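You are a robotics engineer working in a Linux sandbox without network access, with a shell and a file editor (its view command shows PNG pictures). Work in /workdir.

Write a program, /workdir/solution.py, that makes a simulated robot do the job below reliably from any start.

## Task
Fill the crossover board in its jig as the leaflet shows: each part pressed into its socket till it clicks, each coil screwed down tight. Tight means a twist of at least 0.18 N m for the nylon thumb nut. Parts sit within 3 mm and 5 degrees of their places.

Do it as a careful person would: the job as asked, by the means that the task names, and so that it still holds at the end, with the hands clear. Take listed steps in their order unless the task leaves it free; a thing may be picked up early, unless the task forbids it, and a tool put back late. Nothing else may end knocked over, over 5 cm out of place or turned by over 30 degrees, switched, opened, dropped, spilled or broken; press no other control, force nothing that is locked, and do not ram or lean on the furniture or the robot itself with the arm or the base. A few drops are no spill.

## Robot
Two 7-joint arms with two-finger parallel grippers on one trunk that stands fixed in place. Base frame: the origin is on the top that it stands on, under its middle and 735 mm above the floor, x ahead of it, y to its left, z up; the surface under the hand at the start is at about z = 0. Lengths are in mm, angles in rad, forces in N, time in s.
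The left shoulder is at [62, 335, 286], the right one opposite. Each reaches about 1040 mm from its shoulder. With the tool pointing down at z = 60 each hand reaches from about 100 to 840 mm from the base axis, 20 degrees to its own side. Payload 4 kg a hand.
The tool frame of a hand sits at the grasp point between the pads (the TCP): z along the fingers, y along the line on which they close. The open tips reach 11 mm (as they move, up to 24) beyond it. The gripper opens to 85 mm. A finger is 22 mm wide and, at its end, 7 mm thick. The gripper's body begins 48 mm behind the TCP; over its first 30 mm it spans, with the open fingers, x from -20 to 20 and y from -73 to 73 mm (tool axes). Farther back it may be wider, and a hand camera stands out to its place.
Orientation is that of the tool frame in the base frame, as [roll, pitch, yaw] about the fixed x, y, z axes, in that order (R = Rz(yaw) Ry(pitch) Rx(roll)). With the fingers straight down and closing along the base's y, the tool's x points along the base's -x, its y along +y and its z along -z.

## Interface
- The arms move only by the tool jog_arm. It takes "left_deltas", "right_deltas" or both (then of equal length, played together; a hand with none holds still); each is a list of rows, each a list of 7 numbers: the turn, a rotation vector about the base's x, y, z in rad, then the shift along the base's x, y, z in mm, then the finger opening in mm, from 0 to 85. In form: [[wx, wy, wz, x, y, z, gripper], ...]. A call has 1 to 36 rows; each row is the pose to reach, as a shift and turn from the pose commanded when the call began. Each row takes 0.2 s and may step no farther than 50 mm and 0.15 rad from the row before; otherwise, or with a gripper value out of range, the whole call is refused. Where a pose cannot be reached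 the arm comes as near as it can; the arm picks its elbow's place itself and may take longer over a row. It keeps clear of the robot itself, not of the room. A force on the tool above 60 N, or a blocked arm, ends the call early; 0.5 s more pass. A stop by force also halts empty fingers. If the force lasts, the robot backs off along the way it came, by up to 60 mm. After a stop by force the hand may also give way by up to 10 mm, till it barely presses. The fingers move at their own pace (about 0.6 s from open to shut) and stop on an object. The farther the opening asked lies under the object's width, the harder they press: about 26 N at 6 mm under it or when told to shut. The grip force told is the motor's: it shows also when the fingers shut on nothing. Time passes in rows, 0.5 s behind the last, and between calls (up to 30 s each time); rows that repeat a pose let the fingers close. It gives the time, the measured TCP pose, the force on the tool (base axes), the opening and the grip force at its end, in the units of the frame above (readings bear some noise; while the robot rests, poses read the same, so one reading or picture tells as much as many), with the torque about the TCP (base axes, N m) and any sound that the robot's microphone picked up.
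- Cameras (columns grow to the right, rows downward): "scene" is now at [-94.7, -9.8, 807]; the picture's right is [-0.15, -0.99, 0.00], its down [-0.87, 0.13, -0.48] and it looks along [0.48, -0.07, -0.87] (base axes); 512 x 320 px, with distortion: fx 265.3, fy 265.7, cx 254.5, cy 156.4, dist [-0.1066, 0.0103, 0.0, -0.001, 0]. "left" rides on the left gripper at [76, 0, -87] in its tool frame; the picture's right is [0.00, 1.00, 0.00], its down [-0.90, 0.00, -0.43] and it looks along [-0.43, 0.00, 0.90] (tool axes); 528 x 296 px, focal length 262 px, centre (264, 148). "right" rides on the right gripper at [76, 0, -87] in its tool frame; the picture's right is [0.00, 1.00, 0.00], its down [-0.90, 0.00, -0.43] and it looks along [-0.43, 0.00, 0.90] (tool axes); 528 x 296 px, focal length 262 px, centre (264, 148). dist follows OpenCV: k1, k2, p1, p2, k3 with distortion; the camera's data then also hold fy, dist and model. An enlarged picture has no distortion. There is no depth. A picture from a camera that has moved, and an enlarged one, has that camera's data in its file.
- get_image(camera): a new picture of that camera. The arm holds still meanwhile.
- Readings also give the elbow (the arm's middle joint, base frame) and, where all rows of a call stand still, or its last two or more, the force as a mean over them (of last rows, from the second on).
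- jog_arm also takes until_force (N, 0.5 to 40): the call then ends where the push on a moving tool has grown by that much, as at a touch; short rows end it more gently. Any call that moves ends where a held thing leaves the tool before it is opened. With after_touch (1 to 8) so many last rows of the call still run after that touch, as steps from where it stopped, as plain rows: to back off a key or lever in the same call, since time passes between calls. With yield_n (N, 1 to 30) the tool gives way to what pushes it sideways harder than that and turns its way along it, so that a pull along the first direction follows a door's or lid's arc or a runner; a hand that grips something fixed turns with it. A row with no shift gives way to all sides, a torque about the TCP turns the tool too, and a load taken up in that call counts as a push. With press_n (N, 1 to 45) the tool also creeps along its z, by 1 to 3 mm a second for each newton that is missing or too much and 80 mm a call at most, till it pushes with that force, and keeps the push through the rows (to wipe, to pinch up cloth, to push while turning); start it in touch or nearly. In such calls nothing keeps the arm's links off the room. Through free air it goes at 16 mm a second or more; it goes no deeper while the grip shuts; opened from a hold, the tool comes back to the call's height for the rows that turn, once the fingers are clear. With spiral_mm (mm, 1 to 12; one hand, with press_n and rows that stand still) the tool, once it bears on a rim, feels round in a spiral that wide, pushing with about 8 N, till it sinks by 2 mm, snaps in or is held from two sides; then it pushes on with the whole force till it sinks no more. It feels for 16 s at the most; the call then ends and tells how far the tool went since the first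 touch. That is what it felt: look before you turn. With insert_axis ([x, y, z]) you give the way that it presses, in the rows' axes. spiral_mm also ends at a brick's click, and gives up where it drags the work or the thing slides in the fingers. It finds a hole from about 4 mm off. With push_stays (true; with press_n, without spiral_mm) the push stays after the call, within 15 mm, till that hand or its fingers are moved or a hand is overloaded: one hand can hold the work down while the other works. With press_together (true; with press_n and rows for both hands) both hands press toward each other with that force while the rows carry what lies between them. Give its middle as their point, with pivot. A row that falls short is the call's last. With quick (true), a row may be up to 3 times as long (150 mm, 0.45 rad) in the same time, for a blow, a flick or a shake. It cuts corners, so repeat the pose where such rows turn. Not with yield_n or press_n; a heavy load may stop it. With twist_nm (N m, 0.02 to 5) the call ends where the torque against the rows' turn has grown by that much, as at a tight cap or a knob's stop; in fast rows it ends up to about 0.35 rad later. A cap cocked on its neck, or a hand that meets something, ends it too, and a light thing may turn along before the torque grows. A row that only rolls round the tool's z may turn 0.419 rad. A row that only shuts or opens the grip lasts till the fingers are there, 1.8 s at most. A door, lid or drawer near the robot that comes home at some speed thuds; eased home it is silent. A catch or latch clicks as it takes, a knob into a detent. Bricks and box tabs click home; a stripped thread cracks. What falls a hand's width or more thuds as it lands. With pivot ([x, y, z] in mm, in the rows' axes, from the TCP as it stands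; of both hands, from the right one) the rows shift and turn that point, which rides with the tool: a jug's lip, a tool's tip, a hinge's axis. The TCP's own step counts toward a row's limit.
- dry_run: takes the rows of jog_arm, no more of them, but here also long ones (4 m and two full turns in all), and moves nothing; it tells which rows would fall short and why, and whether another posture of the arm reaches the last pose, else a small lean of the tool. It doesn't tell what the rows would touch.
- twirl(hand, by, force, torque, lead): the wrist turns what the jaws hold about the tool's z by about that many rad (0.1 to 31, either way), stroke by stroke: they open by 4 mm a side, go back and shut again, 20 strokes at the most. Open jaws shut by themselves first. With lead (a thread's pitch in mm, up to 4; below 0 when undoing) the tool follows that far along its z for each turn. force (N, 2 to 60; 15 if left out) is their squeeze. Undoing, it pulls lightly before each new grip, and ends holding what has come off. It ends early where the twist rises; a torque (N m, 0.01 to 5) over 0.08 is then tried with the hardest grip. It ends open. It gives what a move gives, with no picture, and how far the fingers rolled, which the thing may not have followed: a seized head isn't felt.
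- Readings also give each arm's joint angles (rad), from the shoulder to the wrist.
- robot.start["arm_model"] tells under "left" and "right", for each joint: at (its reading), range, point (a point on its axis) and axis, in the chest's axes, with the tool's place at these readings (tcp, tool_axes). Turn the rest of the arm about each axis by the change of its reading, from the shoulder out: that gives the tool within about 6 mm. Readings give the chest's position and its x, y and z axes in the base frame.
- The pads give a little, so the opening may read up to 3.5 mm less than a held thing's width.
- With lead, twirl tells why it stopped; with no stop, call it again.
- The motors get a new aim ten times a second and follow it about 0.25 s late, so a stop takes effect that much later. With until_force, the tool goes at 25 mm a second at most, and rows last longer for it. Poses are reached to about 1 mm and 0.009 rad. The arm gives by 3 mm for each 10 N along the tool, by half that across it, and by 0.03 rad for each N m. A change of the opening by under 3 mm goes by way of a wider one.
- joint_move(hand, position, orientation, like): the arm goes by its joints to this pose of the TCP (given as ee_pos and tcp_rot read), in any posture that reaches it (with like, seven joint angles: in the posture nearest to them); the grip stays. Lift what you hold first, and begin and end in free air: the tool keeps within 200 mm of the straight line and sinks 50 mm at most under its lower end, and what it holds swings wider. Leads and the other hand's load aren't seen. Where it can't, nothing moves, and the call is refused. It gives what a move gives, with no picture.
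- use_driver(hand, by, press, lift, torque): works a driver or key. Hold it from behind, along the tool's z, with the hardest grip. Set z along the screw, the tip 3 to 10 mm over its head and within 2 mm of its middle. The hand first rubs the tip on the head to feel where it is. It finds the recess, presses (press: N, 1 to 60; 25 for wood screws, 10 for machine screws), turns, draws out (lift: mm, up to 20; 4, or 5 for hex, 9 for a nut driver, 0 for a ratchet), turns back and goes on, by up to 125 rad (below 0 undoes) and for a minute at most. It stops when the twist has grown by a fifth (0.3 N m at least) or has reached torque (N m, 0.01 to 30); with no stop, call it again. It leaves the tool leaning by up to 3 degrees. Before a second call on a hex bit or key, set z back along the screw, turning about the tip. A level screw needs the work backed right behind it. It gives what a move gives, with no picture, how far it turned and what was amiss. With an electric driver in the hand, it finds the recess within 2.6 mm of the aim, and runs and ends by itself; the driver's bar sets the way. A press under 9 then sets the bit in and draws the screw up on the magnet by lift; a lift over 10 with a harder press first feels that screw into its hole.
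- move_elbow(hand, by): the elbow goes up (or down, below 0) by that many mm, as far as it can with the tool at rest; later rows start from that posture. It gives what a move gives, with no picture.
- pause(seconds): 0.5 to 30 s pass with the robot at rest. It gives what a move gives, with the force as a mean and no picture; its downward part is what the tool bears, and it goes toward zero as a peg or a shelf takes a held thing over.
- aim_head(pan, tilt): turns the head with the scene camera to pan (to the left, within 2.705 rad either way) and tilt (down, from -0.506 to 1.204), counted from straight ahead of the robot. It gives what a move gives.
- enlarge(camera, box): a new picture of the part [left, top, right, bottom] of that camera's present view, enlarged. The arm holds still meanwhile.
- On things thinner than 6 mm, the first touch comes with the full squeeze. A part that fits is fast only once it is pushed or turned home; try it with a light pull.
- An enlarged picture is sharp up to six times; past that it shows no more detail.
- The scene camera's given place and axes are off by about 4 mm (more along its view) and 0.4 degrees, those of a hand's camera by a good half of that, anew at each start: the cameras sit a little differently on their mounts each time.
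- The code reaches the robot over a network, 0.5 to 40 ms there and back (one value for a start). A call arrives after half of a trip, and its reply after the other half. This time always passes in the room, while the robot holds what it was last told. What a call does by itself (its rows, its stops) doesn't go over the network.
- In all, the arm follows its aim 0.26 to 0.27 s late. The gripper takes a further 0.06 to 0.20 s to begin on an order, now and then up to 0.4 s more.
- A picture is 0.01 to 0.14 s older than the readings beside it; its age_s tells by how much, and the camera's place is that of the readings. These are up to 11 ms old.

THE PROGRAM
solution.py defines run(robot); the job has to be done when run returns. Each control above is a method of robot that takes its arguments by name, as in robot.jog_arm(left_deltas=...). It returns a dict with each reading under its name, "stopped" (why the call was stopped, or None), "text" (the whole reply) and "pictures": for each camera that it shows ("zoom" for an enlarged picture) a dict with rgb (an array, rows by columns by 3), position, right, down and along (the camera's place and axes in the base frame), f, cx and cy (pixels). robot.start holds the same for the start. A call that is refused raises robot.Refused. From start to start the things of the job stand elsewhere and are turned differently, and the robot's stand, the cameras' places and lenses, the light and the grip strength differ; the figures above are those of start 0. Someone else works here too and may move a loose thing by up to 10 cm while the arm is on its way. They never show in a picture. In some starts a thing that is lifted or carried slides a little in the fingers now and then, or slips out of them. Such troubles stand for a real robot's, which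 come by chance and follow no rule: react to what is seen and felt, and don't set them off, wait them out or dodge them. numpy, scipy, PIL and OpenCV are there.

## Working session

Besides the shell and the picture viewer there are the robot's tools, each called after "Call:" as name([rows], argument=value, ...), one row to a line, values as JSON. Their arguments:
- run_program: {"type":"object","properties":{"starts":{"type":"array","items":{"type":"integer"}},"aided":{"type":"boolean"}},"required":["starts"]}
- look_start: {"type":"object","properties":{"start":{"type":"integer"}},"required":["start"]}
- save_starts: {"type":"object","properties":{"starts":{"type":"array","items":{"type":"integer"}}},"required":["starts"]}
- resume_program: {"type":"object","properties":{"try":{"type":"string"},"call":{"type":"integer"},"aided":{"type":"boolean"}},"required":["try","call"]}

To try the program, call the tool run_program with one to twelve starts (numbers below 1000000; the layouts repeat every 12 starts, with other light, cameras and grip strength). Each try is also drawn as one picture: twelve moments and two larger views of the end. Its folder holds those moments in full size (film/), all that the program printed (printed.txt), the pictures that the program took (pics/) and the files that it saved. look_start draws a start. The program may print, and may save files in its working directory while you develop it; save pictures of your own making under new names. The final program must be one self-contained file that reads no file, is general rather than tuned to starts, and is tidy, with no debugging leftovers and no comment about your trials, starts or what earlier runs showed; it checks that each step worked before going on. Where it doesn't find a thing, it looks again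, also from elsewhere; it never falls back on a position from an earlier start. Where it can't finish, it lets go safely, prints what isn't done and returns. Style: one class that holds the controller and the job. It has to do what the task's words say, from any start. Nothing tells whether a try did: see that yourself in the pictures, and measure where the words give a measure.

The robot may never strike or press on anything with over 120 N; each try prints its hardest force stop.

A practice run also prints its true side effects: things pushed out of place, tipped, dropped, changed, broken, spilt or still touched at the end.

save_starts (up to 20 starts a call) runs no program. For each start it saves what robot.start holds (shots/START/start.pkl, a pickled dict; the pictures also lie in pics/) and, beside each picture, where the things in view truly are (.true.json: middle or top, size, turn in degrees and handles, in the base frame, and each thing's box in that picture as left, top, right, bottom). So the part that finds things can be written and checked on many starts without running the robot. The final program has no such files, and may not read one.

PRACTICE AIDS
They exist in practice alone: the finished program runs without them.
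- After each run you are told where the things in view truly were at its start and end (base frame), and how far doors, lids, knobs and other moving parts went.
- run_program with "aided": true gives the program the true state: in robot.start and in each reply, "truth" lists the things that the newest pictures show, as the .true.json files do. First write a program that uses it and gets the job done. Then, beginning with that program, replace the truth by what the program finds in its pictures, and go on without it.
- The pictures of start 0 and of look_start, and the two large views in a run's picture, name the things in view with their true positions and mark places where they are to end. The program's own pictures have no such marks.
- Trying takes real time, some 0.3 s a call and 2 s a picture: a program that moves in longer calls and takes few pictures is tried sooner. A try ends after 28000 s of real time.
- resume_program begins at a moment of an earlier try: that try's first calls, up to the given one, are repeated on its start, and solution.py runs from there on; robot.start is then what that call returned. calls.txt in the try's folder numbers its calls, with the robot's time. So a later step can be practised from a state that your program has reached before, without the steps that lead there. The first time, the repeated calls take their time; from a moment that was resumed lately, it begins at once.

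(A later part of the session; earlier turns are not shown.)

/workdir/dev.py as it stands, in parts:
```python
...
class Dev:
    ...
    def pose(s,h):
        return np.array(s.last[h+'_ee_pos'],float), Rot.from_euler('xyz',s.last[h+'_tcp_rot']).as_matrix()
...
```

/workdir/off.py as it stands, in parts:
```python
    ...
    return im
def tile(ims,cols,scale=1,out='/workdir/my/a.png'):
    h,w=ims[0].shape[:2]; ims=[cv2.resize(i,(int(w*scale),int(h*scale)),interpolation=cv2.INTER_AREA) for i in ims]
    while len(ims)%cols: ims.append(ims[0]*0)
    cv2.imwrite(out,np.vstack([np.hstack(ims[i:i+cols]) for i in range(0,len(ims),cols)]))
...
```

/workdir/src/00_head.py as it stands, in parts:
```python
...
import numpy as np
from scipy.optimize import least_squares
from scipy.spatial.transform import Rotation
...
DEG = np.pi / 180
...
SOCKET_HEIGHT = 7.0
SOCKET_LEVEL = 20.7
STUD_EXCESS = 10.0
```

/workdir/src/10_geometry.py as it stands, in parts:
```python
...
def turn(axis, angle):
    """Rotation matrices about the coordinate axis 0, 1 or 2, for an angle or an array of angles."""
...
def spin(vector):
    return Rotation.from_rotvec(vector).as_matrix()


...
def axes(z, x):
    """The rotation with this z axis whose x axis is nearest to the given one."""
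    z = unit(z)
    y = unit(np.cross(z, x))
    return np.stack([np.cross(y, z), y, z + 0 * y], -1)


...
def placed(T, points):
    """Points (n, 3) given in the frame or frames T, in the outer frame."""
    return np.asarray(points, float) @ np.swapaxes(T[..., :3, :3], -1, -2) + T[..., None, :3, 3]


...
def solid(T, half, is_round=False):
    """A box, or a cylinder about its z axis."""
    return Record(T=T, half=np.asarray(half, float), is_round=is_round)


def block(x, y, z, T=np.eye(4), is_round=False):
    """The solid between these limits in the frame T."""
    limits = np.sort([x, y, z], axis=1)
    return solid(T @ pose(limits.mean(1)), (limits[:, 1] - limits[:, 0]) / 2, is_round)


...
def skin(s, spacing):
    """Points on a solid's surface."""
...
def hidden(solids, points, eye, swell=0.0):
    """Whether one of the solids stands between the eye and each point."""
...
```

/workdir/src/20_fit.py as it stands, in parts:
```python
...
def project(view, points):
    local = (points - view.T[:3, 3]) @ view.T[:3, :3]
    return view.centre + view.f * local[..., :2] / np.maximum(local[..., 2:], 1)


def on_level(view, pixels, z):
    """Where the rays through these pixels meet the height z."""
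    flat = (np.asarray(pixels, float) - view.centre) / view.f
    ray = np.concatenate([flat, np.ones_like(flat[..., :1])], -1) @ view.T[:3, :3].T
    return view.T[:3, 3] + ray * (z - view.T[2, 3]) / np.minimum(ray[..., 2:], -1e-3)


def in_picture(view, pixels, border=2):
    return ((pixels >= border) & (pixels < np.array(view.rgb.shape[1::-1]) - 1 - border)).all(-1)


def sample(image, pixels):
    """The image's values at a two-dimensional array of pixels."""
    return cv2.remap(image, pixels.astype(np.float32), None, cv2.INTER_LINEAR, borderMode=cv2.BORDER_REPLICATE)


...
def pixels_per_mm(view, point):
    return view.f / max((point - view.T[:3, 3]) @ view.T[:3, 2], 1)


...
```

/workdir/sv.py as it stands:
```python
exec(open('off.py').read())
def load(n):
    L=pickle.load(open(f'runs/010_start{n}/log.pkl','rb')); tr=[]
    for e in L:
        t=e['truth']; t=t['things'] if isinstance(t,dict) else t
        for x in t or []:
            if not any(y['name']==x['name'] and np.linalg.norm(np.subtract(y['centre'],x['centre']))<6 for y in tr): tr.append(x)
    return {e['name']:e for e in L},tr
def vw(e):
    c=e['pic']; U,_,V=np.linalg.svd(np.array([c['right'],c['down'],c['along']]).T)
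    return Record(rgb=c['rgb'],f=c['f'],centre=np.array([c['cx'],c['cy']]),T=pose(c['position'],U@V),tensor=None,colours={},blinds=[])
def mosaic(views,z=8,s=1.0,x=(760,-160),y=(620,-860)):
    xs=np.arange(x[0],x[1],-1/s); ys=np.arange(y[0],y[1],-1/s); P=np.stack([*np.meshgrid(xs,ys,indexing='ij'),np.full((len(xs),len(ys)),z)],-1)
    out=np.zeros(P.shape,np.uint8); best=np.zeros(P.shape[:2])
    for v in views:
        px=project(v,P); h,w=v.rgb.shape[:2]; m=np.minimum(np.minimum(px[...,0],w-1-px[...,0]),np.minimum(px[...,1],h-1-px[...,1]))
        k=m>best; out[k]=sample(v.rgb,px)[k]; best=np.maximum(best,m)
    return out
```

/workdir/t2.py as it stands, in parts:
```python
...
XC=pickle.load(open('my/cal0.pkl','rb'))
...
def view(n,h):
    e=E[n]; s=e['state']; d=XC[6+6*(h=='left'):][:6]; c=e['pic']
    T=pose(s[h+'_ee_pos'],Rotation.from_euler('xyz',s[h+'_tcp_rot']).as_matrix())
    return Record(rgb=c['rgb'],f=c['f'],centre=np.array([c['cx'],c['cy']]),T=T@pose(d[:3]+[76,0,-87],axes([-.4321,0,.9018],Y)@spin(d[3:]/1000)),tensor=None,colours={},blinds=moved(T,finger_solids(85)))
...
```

View /workdir/my/b.png

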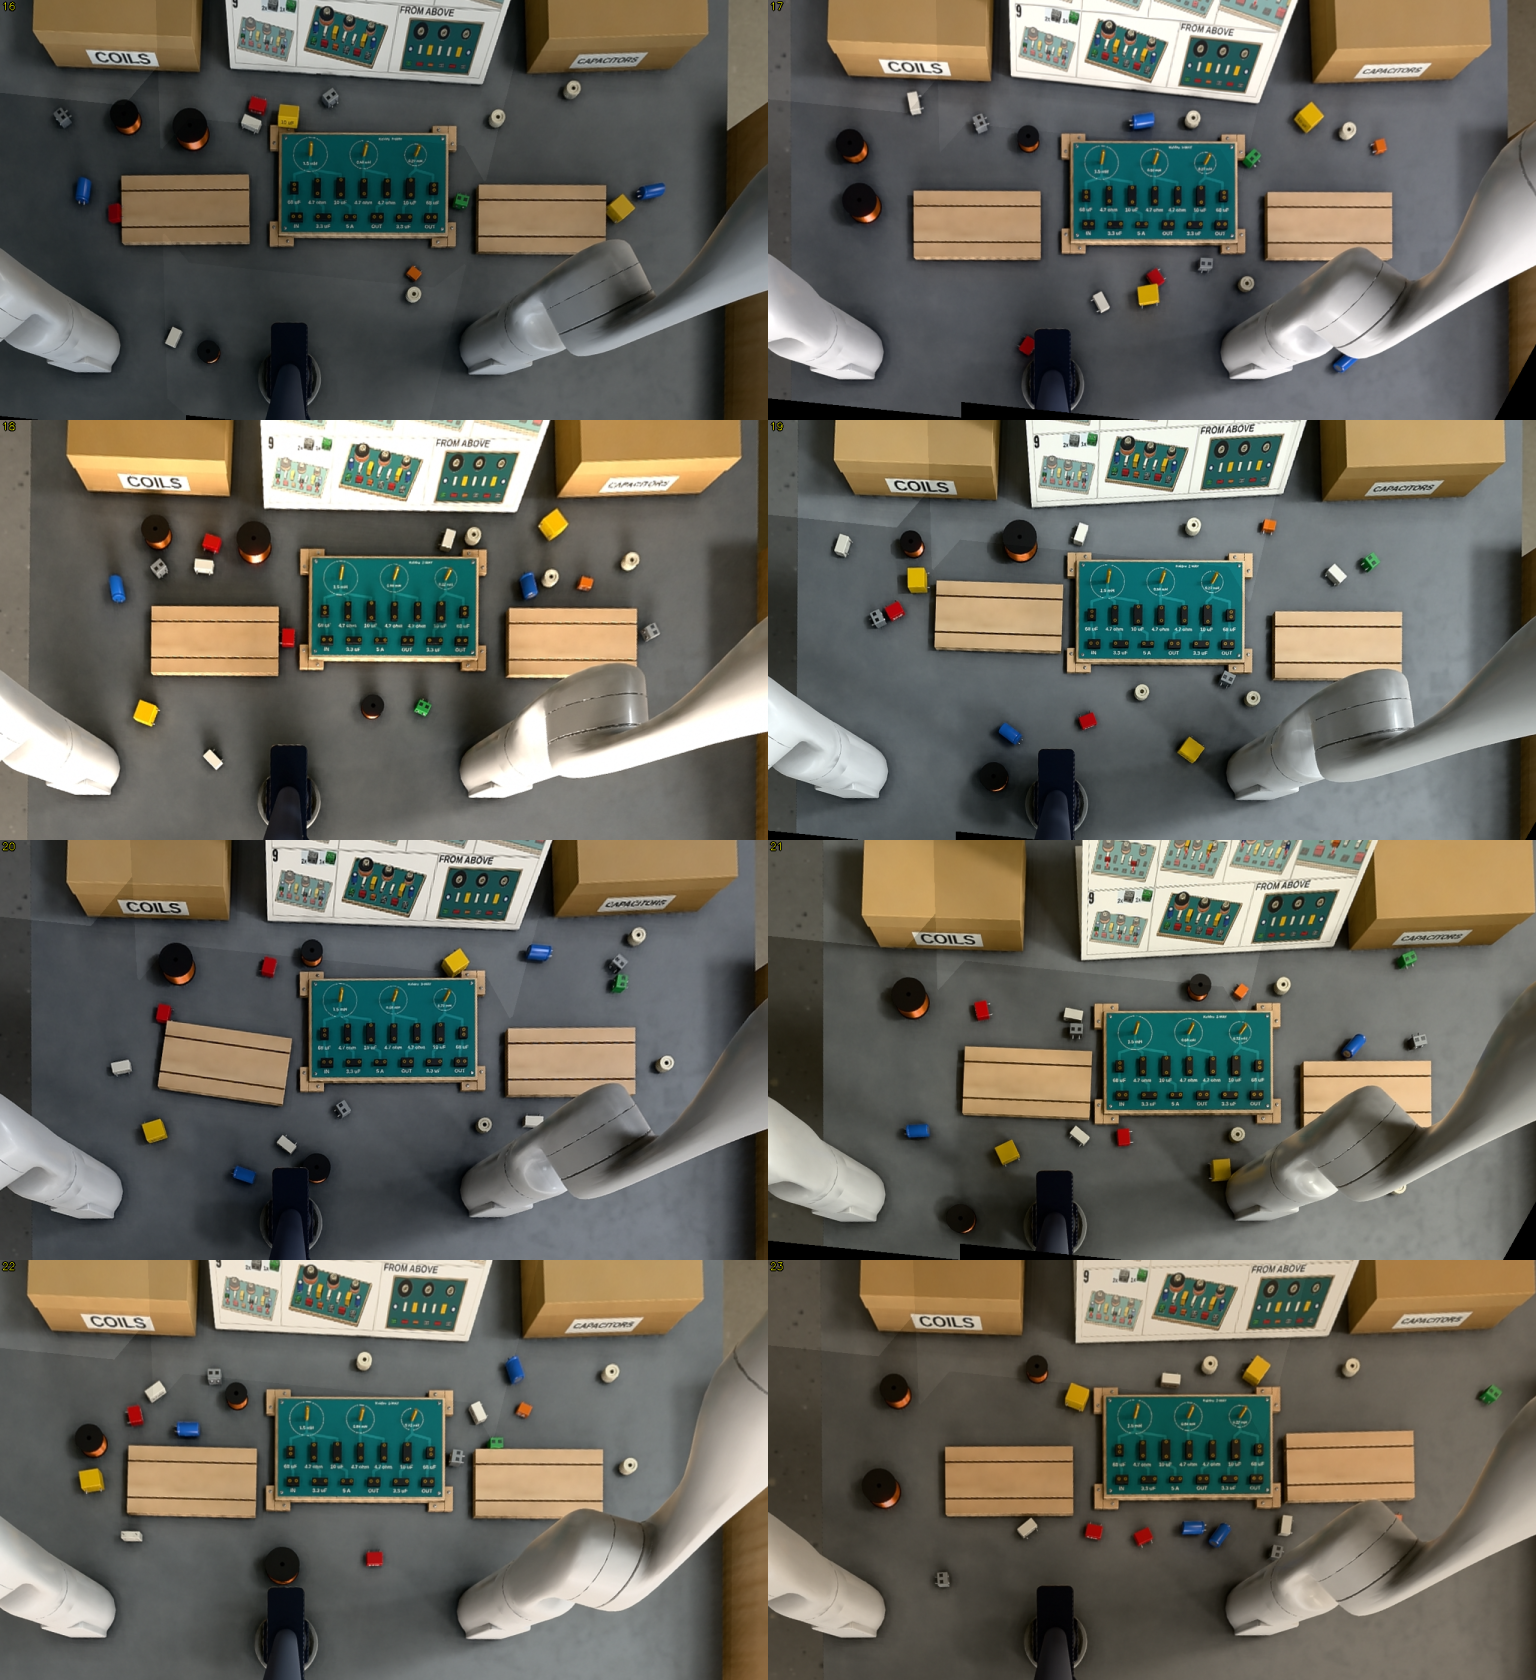

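View /workdir/my/c.png

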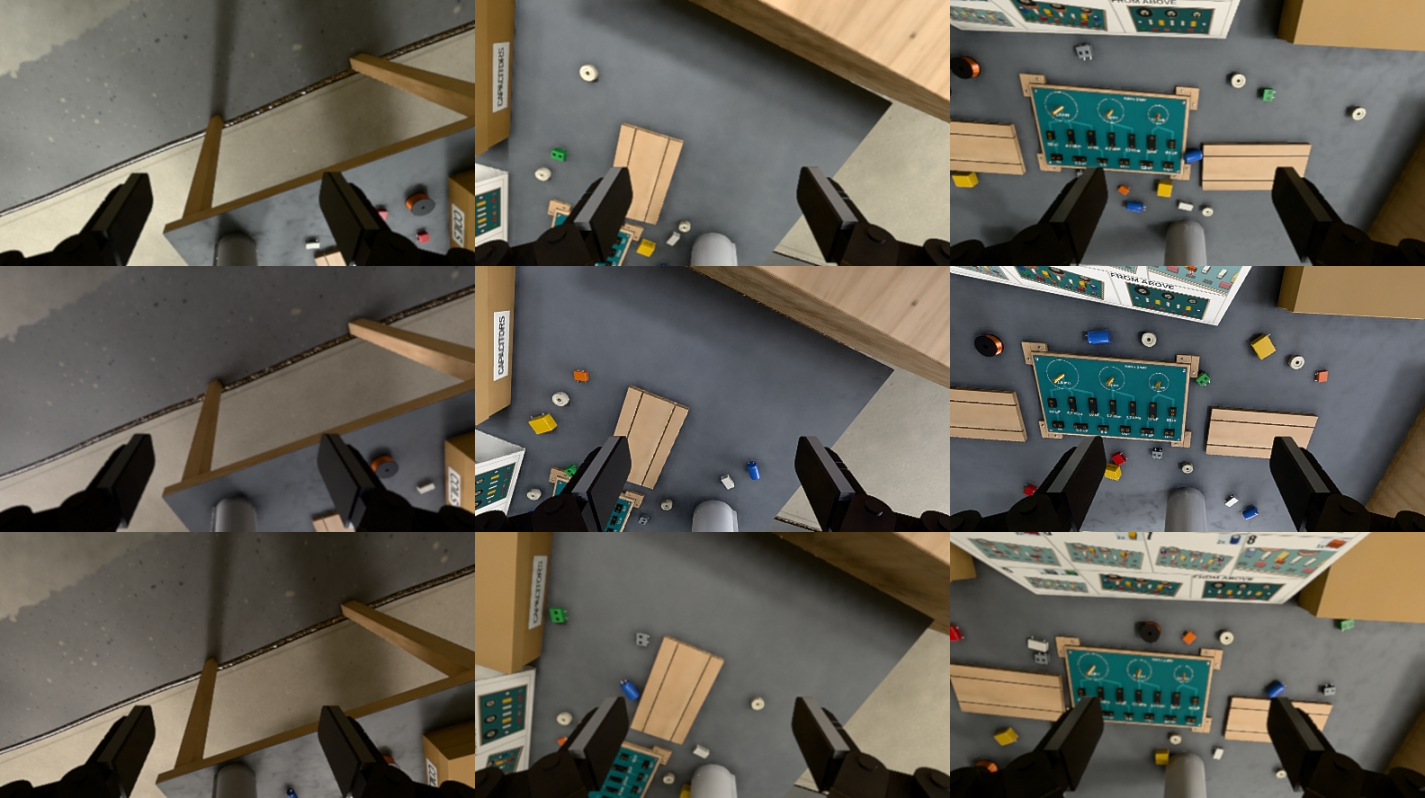

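```bash
cd /workdir
cat > t3.py <<'EOF'
exec(open('sv.py').read())
ims=[]
for n in (13,21):
    E,tr=load(n)
    m=mosaic([vw(E[k]) for k in E if k[0]=='t'],z=0,x=(1000,440),y=(500,-800))[:,:,::-1].copy()
    for x in range(500,1000,100): cv2.line(m,(0,1000-x),(1300,1000-x),(0,0,255),1); cv2.putText(m,str(x),(0,1000-x),0,.5,(0,255,255),1)
    for y in range(-700,500,100): cv2.line(m,(500-y,0),(500-y,560),(0,0,255),1); cv2.putText(m,str(y),(500-y,555),0,.5,(0,255,255),1)
    ims.append(m)
tile(ims,1,1,'my/a.png')
tile([cv2.resize(load(n)[0]['scene']['pic']['rgb'][:160,100:400,::-1],None,fx=2.5,fy=2.5,interpolation=cv2.INTER_CUBIC) for n in(13,21)],2,1,'my/b.png')
EOF
python3 t3.py; python3 -c "
import pickle
for r in('004','005'): print([e['name'] for e in pickle.load(open(f'/workdir/runs/{r}_start0/log.pkl','rb'))])"
```

```text
['b0', 'bz0', 'b1', 'bz1', 'b2', 'bz2', 'b3', 'bz3', 'b4', 'bz4', 'b5', 'bz5', 'b6', 'bz6', 'fuse0', 'fuse-90', 'blue0', 'blue-90', 'yel0', 'yel-90', 'grey0', 'grey-90', 'res0', 'res-90']
['sc', 'gx85', 'gx40', 'gx15', 'gy', 'gy2', 'gx0', 'trunk1', 'trunk2', 'sc2', 'pole']
```

View /workdir/my/a.png

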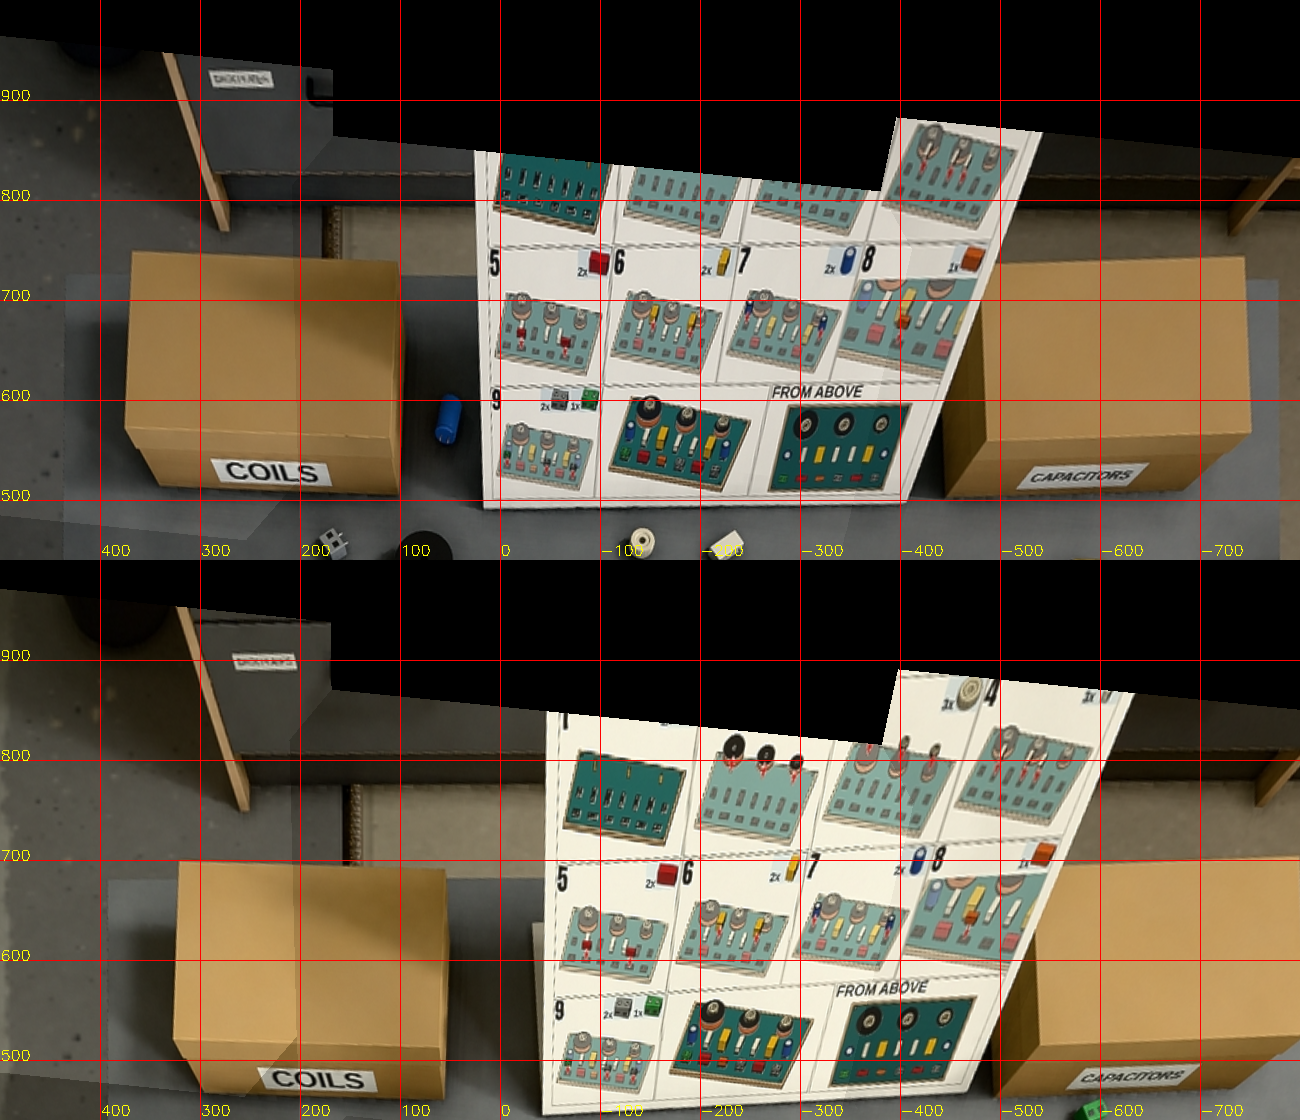

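View /workdir/my/b.png

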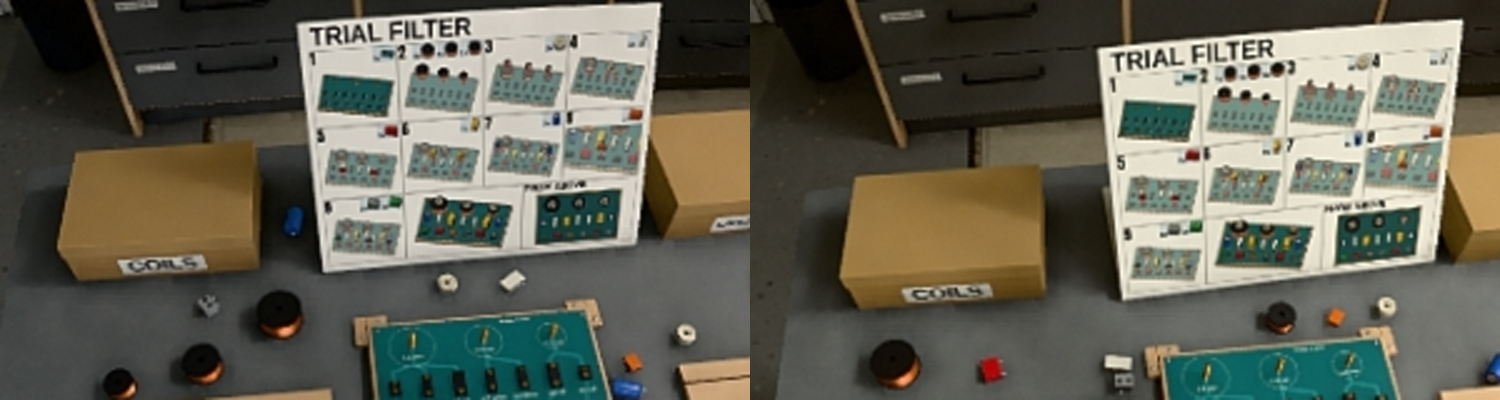

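```bash
cd /workdir; cat > t4.py <<'EOF'
exec(open('t2.py').read().split('ims=[]')[0])
B=pose(XC[:3],spin(XC[3:6]/1000)); print(XC[:6])
def wire(im,v,s,k):
    c=placed(s.T,np.array(list(product((1,-1),repeat=3)))*s.half); p=(project(v,c)+.5)*k-.5
    for i in range(8):
        for j in (1,2,4):
            if i&j==0 and (j==1 or i&1==0 or 1): cv2.line(im,tuple(np.rint(p[i]*8).astype(int)),tuple(np.rint(p[i|j]*8).astype(int)),(0,0,255),1,cv2.LINE_AA,3)
S=[block((-74,94),(-139,139),(-20.7,-8.7),B)]
for sx,sy in product((0,1),(1,-1)):
    S+=[block((-87,-47) if sx==0 else (67,107),(sy*140,sy*152),(-20.7,-5),B),block((-87,-75) if sx==0 else (95,107),(sy*112,sy*152),(-20.7,-5),B)]
S+=[solid(pose([275,122,6]),(55,105,6))]
ims=[]
for n in ('cal_left0','cal_left4','cal_right2','cal_right4'):
    v=view(n,n[4:-1]); k=1.7; im=cv2.resize(v.rgb[:,:,::-1],None,fx=k,fy=k,interpolation=cv2.INTER_CUBIC)
    for s in S: wire(im,v,s,k)
    ims.append(im)
tile(ims,2)
import pickle
e=pickle.load(open('runs/010_start13/log.pkl','rb'))[0]['pic']
K=np.array([[e['f'],0,e['cx']],[0,e['fy'],e['cy']],[0,0,1]])
u=cv2.undistortPoints(np.array([[[218.8,9.2]],[[363.6,1.2]]]),K,np.array(e['dist']))[:,0]
r=np.c_[u,[1,1]]@np.array([e['right'],e['down'],e['along']])
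for z in (230,250,270): P=e['position']+r*(z-e['position'][2])/r[:,2:]; print(z,P.ravel(),np.linalg.norm(P[0]-P[1]))
EOF
python3 t4.py
```

```text
[ 314.94 -169.99   20.97   -0.1    -0.03   -2.17]
230 [ 687.39   19.37  230.    691.91 -423.84  230.  ] 443.23338834048
250 [ 660.11   18.47  250.    664.47 -409.32  250.  ] 427.81121059724836
270 [ 632.83   17.57  270.    637.03 -394.8   270.  ] 412.3890328540166
```

View /workdir/my/a.png

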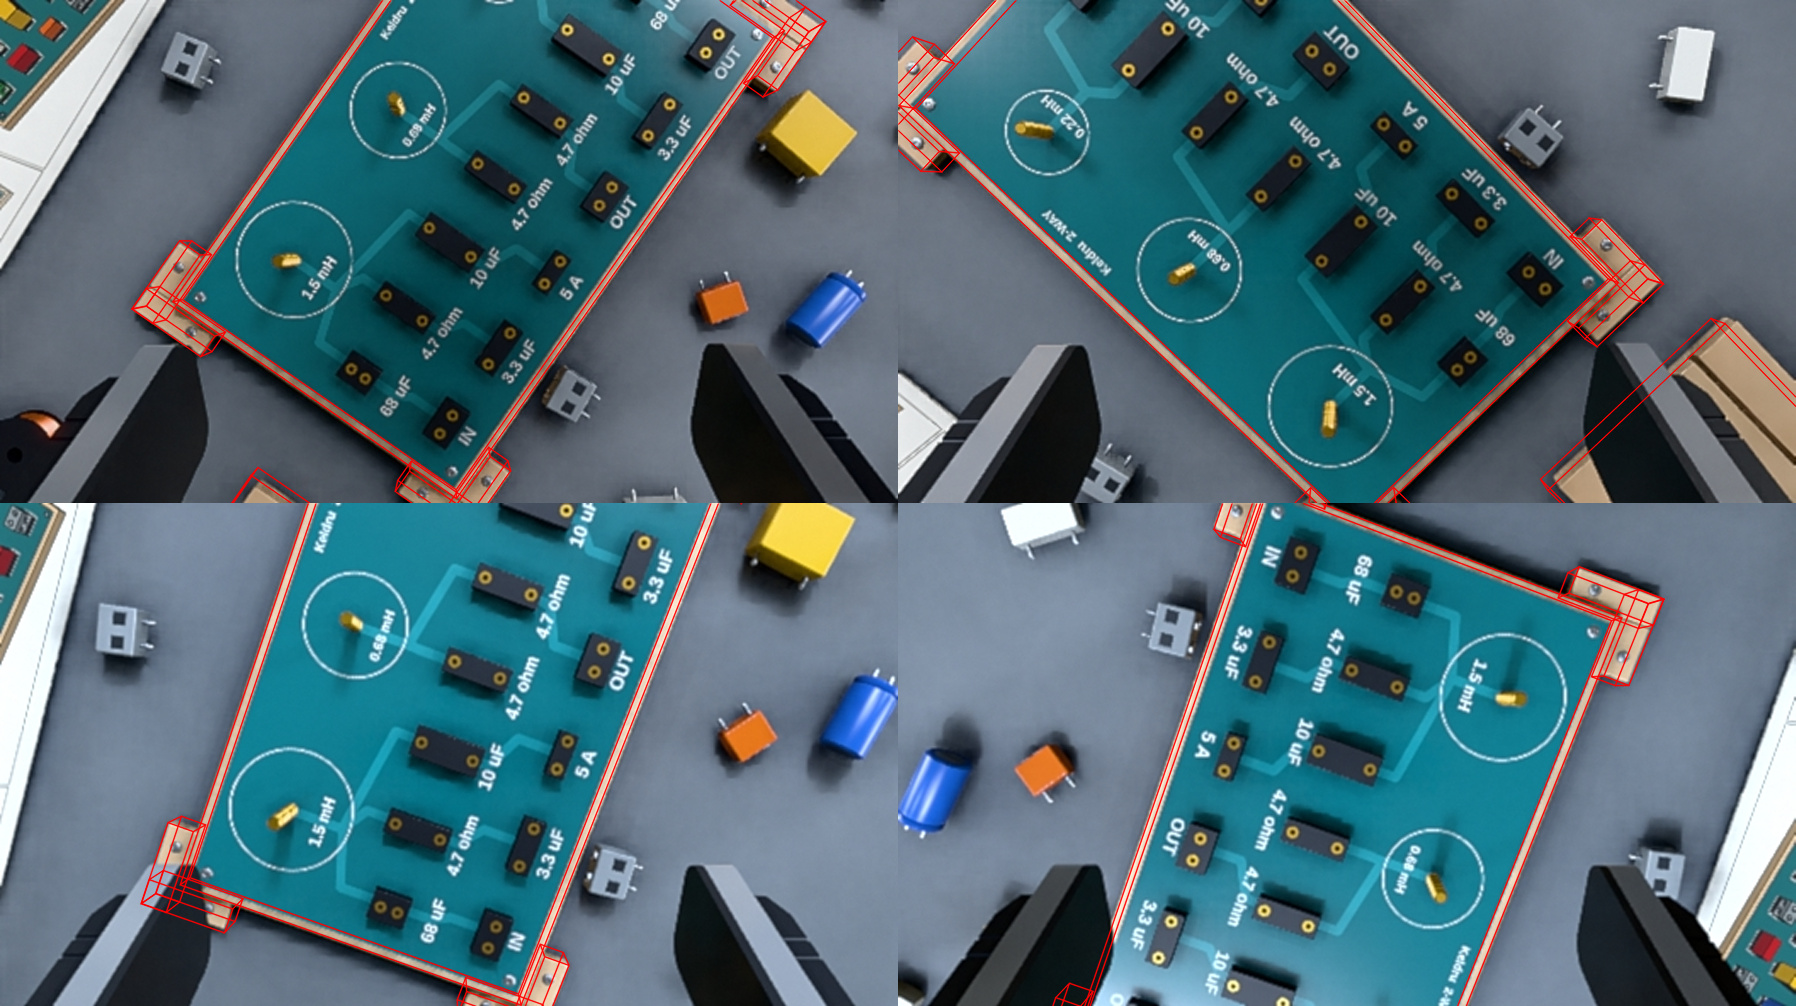

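```bash
cd /workdir; cat > t5.py <<'EOF'
exec(open('t2.py').read().split('ims=[]')[0])
B=pose(XC[:3],spin(XC[3:6]/1000))
V={n:view(n,'right' if 'right' in n or n[:3] in('nut','gre') and n[:4]!='grey' else 'left') for n in E if n[:2]!='ho'}
def sweep(c,r,tag):
    g=np.arange(-r,r,.3); best=[]
    for z in np.arange(5,19,1.):
        P=np.stack([*np.meshgrid(c[0]+g,c[1]+g),np.full((len(g),)*2,z)],-1); ps=[]
        for n,v in V.items():
            P0=P.copy(); P0[...,2]=12
            if in_picture(v,project(v,P0),4).all() and not hidden(v.blinds,P0[::9,::9],v.T[:3,3],3).any():
                a=sample(v.rgb,project(v,P)).astype(float).sum(-1); a=a-cv2.GaussianBlur(a,(0,0),8); ps.append((a-a.mean())/a.std())
        best.append((np.mean(ps,0)**2).mean())
    print(tag,len(ps),np.array(best))
for x,y in((-64,146),(-81,128),(101,128),(84,146),(-81,-128),(101,-128)): sweep(placed(B,[[x,y,0]])[0],5.5,(x,y))
for c in((245,22),(245,30),(222,20)): sweep(c,8,c)
exec(open('sv.py').read())
ims=[]
for n in (13,17):
    E,tr=load(n)
    m=mosaic([vw(E[k]) for k in E if k[0]=='t'],z=12,s=3,x=(350,190),y=(260,-10))[:,:,::-1].copy(); ims.append(m)
tile(ims,2)
EOF
python3 t5.py
```

```text
(-64, 146) 6 [0.29 0.35 0.47 0.57 0.59 0.55 0.48 0.44 0.39 0.37 0.37 0.35 0.3  0.22]
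(-81, 128) 8 [0.53 0.66 0.74 0.74 0.64 0.49 0.37 0.31 0.29 0.27 0.26 0.23 0.21 0.18]
(101, 128) 6 [0.48 0.59 0.7  0.7  0.54 0.37 0.25 0.21 0.21 0.23 0.23 0.21 0.2  0.18]
(84, 146) 4 [0.34 0.41 0.52 0.67 0.63 0.52 0.44 0.41 0.38 0.33 0.25 0.17 0.15 0.14]
(-81, -128) 2 [0.71 0.76 0.8  0.82 0.84 0.81 0.7  0.55 0.46 0.45 0.47 0.51 0.52 0.5 ]
(101, -128) 2 [0.92 0.91 0.9  0.87 0.82 0.82 0.83 0.81 0.76 0.65 0.61 0.67 0.8  0.73]
(245, 22) 2 [0.91 0.92 0.94 0.96 0.97 0.97 0.98 0.98 0.98 0.97 0.96 0.95 0.93 0.91]
(245, 30) 2 [0.85 0.89 0.93 0.96 0.98 0.99 0.99 0.99 0.99 0.99 0.98 0.96 0.95 0.93]
(222, 20) 4 [0.57 0.5  0.47 0.51 0.59 0.66 0.71 0.73 0.7  0.64 0.59 0.54 0.51 0.48]
```

View /workdir/my/a.png

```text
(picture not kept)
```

```bash
cd /workdir
cat > src/25_colour.py <<'EOF'


# ---------------------------------------------------------------- finding things by their colours

def new_view(rgb, f, centre, T, blinds=()):
    return Record(rgb=rgb, f=f, centre=np.array(centre, float), T=T, blinds=list(blinds), tensor=None, colours=None)


def plan_view(views, x, y, level, scale=1.0):
    """Views taken from one place, joined and redrawn as if the camera looked straight down."""
    eye = views[0].T[:3, 3]
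    plan = new_view(None, scale * (eye[2] - level), scale * np.array([y[1] - eye[1], x[1] - eye[0]]),
                    pose(eye, axes(-Z, -Y)), views[0].blinds)
    points = on_level(plan, np.stack(np.meshgrid(*(np.arange(int(scale * np.ptp(r))) for r in (y, x))), -1), level)
    points = points.astype(np.float32)
    rgb, depth = np.zeros(points.shape, np.float32), np.zeros(points.shape[:2], np.float32)
    for view in views:
        pixels = project(view, points)
        inside = np.minimum(pixels, np.array(view.rgb.shape[1::-1]) - 1 - pixels).min(-1)
        shrink = pixels_per_mm(view, points.mean((0, 1))) / scale
        tile = sample(cv2.GaussianBlur(view.rgb, (0, 0), max(0.1, 0.4 * (shrink - 1))), pixels).astype(np.float32) + 1
        shared = (inside > 2) & (depth > 2)
        if shared.sum() > 500:
            tile *= np.median(rgb[shared] / tile[shared], axis=0)
        rgb[inside > depth] = tile[inside > depth]
        depth = np.maximum(depth, inside)
    plan.rgb, plan.seen = np.clip(rgb, 0, 255).astype(np.uint8), depth > 1
    plan.rgb[~plan.seen] = np.median(plan.rgb[plan.seen], axis=0) if plan.seen.any() else 100
    return plan


def silhouette(view, solids):
    """The pixels that these solids cover."""
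    mask = np.zeros(view.rgb.shape[:2], np.uint8)
    for s in solids:
        points = skin(s, s.half[0] / 2 if s.is_round else 2 * s.half.max())
        points = points[(points - view.T[:3, 3]) @ view.T[:3, 2] > 10]
        if len(points) > 2:
            pixels = np.clip(project(view, points), -20000, 20000)
            cv2.fillConvexPoly(mask, cv2.convexHull(np.rint(pixels).astype(np.int32)), 1)
    return mask > 0


def colour_map(view, colour):
    """Where a picture has a colour, from 0 to 1. White, grey and black are told against the table."""
    if view.colours is None:
        rgb = cv2.GaussianBlur(view.rgb.astype(np.float32) / 255, (0, 0), 0.7) + 0.004
        hue, saturation, value = cv2.split(cv2.cvtColor(rgb, cv2.COLOR_RGB2HSV))
        plain = (saturation < 0.3) & (value > 0.13) & ~silhouette(view, view.blinds)
        table = np.median(rgb[plain], axis=0) if plain.mean() > 0.05 else np.full(3, 0.4, np.float32)
        hue, saturation, value = cv2.split(cv2.cvtColor(rgb * (table.mean() / table * TABLE_TINT) ** 0.8, cv2.COLOR_RGB2HSV))
        step = max(1, int(3 * view.f / abs(view.T[2, 3])))
        coarse = np.where(plain, value, table.max())[::step, ::step]
        ground = cv2.medianBlur(np.clip(coarse * 255, 1, 255).astype(np.uint8), 27) / np.float32(255)
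        light = value / cv2.resize(ground, value.shape[::-1])
        maps = {name: ((hue - low) % 360 < (high - low) % 360) & (least < saturation) & (saturation <= most) & (light > 0.3)
                for name, (low, high, least, most) in HUES.items()}
        maps["white"] = (saturation < 0.25) & (value > np.minimum(1.4 * value / light, 0.95))
        maps["black"] = (light < 0.5) & (saturation * light < 0.25)
        maps["table"] = (saturation < 0.3) & (light > 0.35) & (light < 1.25)
        maps["coil"] = maps["black"] | maps["orange"]
        maps["grey"] = (saturation < 0.25) * np.clip(2.5 * light - 2.0, 0, 1) * np.clip(4.6 - 2 * light, 0, 1)
        view.colours = {name: (255 * np.float32(m)).astype(np.uint8) for name, m in maps.items()}
        view.light = light.astype(np.float16)
    return view.colours[colour] / np.float32(255)


def peaks_of(image, least, apart):
    """The pixels of an image's local maxima, the highest first."""
    rows, columns = np.nonzero((image >= cv2.dilate(image, np.ones((5, 5)))) & (image > least))
    found = []
    for k in np.argsort(-image[rows, columns]):
        if all(np.hypot(columns[k] - u, rows[k] - v) > apart for u, v in found):
            found.append((columns[k], rows[k]))
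    return found


def spots_in(plan, covered):
    """Spots of a part's size in a plan view at one pixel to the mm: colour, place and strength."""
    free, spots = plan.seen & ~covered, []
    taken = np.zeros(free.shape, np.uint8)
    for colour in ("black", "yellow", "blue", "red", "green", "orange", "white", "grey"):
        mask = colour_map(plan, colour) * free * (taken == 0)
        if colour == "grey":
            shade = np.log(np.float32(plan.light) + 0.1)
            detail = np.abs(cv2.GaussianBlur(shade, (0, 0), 1) - cv2.GaussianBlur(shade, (0, 0), 3))
            lines = (cv2.morphologyEx(detail, cv2.MORPH_OPEN, np.ones(shape)) for shape in ((1, 33), (33, 1)))
            calm = cv2.erode((free & (taken == 0)).astype(np.uint8), np.ones((7, 7)))
            detail = np.clip(12 * (detail - np.maximum(*lines)), 0, 1) * calm
            strength = np.sqrt(cv2.GaussianBlur(detail, (0, 0), 5) * cv2.GaussianBlur(mask, (0, 0), 5))
        else:
            strength = cv2.GaussianBlur(mask, (0, 0), 11 if colour == "black" else 6)
        wide = cv2.blur(mask, (91, 91))
        for u, v in peaks_of(strength * (wide < (0.55 if colour in ("black", "grey") else 0.3)), 0.3, 30 if colour == "black" else 19):
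            level = 20 if colour == "black" else 10
            spots.append(Record(colour=colour, place=on_level(plan, (u, v), level), strength=float(strength[v, u])))
            near = np.zeros_like(taken)
            cv2.circle(near, (int(u), int(v)), 42 if colour == "black" else 24, 1, -1)
            own = colour_map(plan, "coil") + colour_map(plan, "wood") if colour == "black" else colour_map(plan, colour)
            taken |= near & cv2.dilate(cv2.morphologyEx((own > 0.5).astype(np.uint8), cv2.MORPH_CLOSE, np.ones((9, 9))), np.ones((3, 3)))
    return spots


def patches_of(plan, mask, least):
    """The connected patches of a mask that have at least so many pixels, the largest first."""
    mask = cv2.morphologyEx(mask.astype(np.uint8), cv2.MORPH_CLOSE, np.ones((7, 7)))
    count, labels, stats, _ = cv2.connectedComponentsWithStats(cv2.morphologyEx(mask, cv2.MORPH_OPEN, np.ones((9, 9))))
    return [labels == k for k in 1 + np.argsort(-stats[1:, cv2.CC_STAT_AREA]) if stats[k, cv2.CC_STAT_AREA] >= least]


def fit_silhouette(plan, corners, evidence, place, angles):
    """The pose on the table at which a convex body with these corners covers the most evidence."""
    sums = np.pad(np.cumsum(evidence, axis=1), ((0, 0), (1, 0))).astype(np.float32)
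    rows = np.arange(len(sums), dtype=float)

    def standing(v):
        return pose((v[0], v[1], place[2]), turn(2, v[2] / 150))

    def lack(v):
        hull = cv2.convexHull(project(plan, placed(standing(v), corners)).astype(np.float32))[:, 0]
        a, b = hull, np.roll(hull, 1, axis=0)
        share = (rows[:, None] - a[:, 1]) / (b[:, 1] - a[:, 1] + 1e-6)
        cross = np.where((share >= 0) & (share <= 1), a[:, 0] + share * (b[:, 0] - a[:, 0]), np.nan)
        hit = np.isfinite(cross).any(1)
        if not hit.any():
            return 0.0
        ends = np.stack([np.nanmin(cross[hit], 1), np.nanmax(cross[hit], 1)], 1) + 0.5
        return -float(np.diff(sample(sums, np.stack([ends, rows[hit, None] + 0 * ends], -1))).sum())

    starts = [np.array([place[0], place[1], 150 * angle]) for angle in angles]
    fits = [minimize(lack, v, method="Nelder-Mead", options=dict(initial_simplex=v + 20 * np.eye(4, 3), xatol=0.3, fatol=5))
            for v in starts]
    return standing(min(fits, key=lambda fit: fit.fun).x)


def patch_place(plan, patch, level):
    """The middle of a patch, and the direction across its longer side."""
    middle, size, angle = cv2.minAreaRect(np.argwhere(patch)[:, ::-1].astype(np.float32))
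    angle = -(angle + 90 * (size[0] < size[1])) * DEG
    return on_level(plan, middle, level), (angle + np.pi / 2) % np.pi - np.pi / 2
EOF
python3 - <<'EOF'
s=open('/workdir/src/00_head.py').read()
s=s.replace("from scipy.optimize import least_squares","from scipy.optimize import least_squares, minimize")
s=s.replace('''SOCKET_LEVEL = 20.7
STUD_EXCESS = 10.0
''','''SOCKET_LEVEL = 20.8
STUD_EXCESS = 10.0

# The bodies that stand round the board, as corners over the middle of their footprint.
RACK = np.array(list(product((-55, 55), (-105, 105), (0, 12))), float)
CARTON = np.array(list(product((-80, 80), (-125, 125), (0, 80))), float)
LEAFLET = np.array([(x, y, z) for x, z in ((-96, 0), (96, 0), (61, 257)) for y in (-211, 211)], float)

# Ranges of hue and saturation, once the table has its usual tint.
TABLE_TINT = np.float32([0.95, 1.0, 1.05])
HUES = {"red": (340, 8, 0.5, 1), "orange": (8, 33, 0.62, 1), "yellow": (40, 68, 0.62, 1), "green": (95, 158, 0.35, 1),
        "teal": (162, 200, 0.4, 1), "blue": (202, 250, 0.55, 1), "wood": (12, 50, 0.2, 0.72)}
''')
open('/workdir/src/00_head.py','w').write(s)
EOF
cat > t6.py <<'EOF'
exec(open('sv.py').read())
NM={'coil':'black','blue':'blue','resistor':'white','nut':'white','yellow':'yellow','green':'green','red':'red','fuse':'orange','grey':'grey'}
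for n in (12,15,16,18,21):
    E,tr=load(n); t=time.time(); p=plan_view([vw(E[k]) for k in sorted([k for k in E if k[0]=='t'],key=lambda k:abs(int(k[1])-1)+abs(int(k[2])-1))],(-120,780),(-820,480),10); print(n,time.time()-t)
    colour_map(p,'red'); rgb=cv2.GaussianBlur(p.rgb.astype('f4')/255,(0,0),.7); hsv=cv2.cvtColor(rgb,cv2.COLOR_RGB2HSV)
    out=[]
    for x in tr:
        u,v=np.rint(project(p,np.array(x['centre']))).astype(int); c=[NM[k] for k in x['name'].split() if k in NM][0]
        out.append(f"{c}:{np.median(hsv[v-4:v+5,u-4:u+5,0]):.0f},{np.median(hsv[v-4:v+5,u-4:u+5,1]):.2f},{np.percentile(p.light[v-7:v+8,u-7:u+8].astype(float),70):.2f}")
    print(' '.join(sorted(out)))
    for nm,P in(('rack',(275,100,12)),('cart',(580,230,80)),('cartfront',(515,160,30)),('pcb',(345,-170,13)),('leaf',(510,-200,20))):
        u,v=np.rint(project(p,np.array(P,float))).astype(int); print(nm,np.median(hsv[v-6:v+7,u-6:u+7],(0,1)),end=' ')
    print()
EOF
python3 t6.py
```

```text
12 1.5832023620605469
black:15,0.62,0.27 black:41,0.34,0.31 black:44,0.15,0.16 blue:215,0.87,1.78 blue:217,0.79,1.61 green:135,0.48,0.94 grey:175,0.06,0.94 grey:180,0.07,0.94 orange:26,0.90,1.96 red:359,0.92,1.41 red:359,0.96,1.84 white:112,0.10,1.01 white:64,0.08,2.12 white:67,0.07,2.28 yellow:48,0.92,2.18 yellow:48,0.98,2.13
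rack [34.76  0.39  0.7 ] cart [39.5   0.51  0.48] cartfront [38.66  0.72  0.32] pcb [181.34   0.86   0.37] leaf [69.01  0.07  0.7 ] 
15 2.084611415863037
black:175,0.19,0.16 black:177,0.16,0.20 black:90,0.23,0.05 blue:214,0.92,1.72 blue:216,0.58,1.78 green:134,0.48,1.16 grey:187,0.08,1.58 grey:193,0.08,1.38 orange:25,0.83,2.00 red:358,0.95,1.73 red:358,0.98,1.62 white:62,0.06,2.16 white:66,0.06,2.02 white:67,0.04,1.56 yellow:47,0.86,1.68 yellow:48,0.99,1.97
rack [189.62   0.07   0.42] cart [38.74  0.55  0.44] cartfront [38.26  0.45  0.65] pcb [182.65   0.77   0.46] leaf [70.24  0.05  0.83] 
16 1.836519479751587
black:201,0.27,0.20 black:29,0.22,0.14 black:86,0.17,0.10 blue:216,0.87,1.87 blue:217,0.88,2.28 green:133,0.70,1.39 grey:200,0.20,1.14 grey:206,0.15,1.66 orange:26,0.93,2.02 red:357,0.98,1.33 red:358,0.91,1.56 white:167,0.04,1.02 white:182,0.15,1.34 white:51,0.14,1.93 white:61,0.07,2.27 yellow:47,0.98,1.47 yellow:49,0.89,2.01
rack [33.57  0.41  0.52] cart [39.9   0.49  0.37] cartfront [38.05  0.49  0.37] pcb [181.07   0.92   0.28] leaf [121.83   0.04   0.53] 
18 1.5163445472717285
black:24,0.61,0.33 black:28,0.27,0.26 black:33,0.65,0.28 blue:213,0.85,2.59 blue:214,0.87,1.01 green:129,0.63,1.65 grey:38,0.11,1.38 grey:42,0.08,2.51 orange:25,0.89,2.54 red:1,0.95,1.62 red:3,0.96,1.72 white:39,0.17,2.34 white:39,0.41,2.09 white:52,0.09,3.28 yellow:45,0.99,2.04 yellow:46,0.99,2.16
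rack [31.4   0.48  0.87] cart [35.55  0.62  0.7 ] cartfront [34.25  0.45  0.99] pcb [176.39   0.87   0.38] leaf [57.39  0.2   0.79] 
21 1.4290096759796143
black:36,0.54,0.18 black:40,0.51,0.15 black:42,0.27,0.31 blue:212,0.91,1.60 blue:213,0.89,1.66 green:122,0.44,1.46 grey:73,0.05,1.19 grey:74,0.06,1.60 orange:25,0.82,1.67 red:0,0.96,1.67 red:359,0.95,1.62 white:46,0.21,0.81 white:49,0.14,2.29 white:51,0.12,2.02 white:56,0.06,1.31 yellow:46,0.95,1.33 yellow:47,0.99,1.66
rack [34.08  0.44  0.77] cart [37.88  0.55  0.53] cartfront [37.37  0.53  0.59] pcb [178.03   0.88   0.4 ] leaf [124.38   0.34   0.38] 
```

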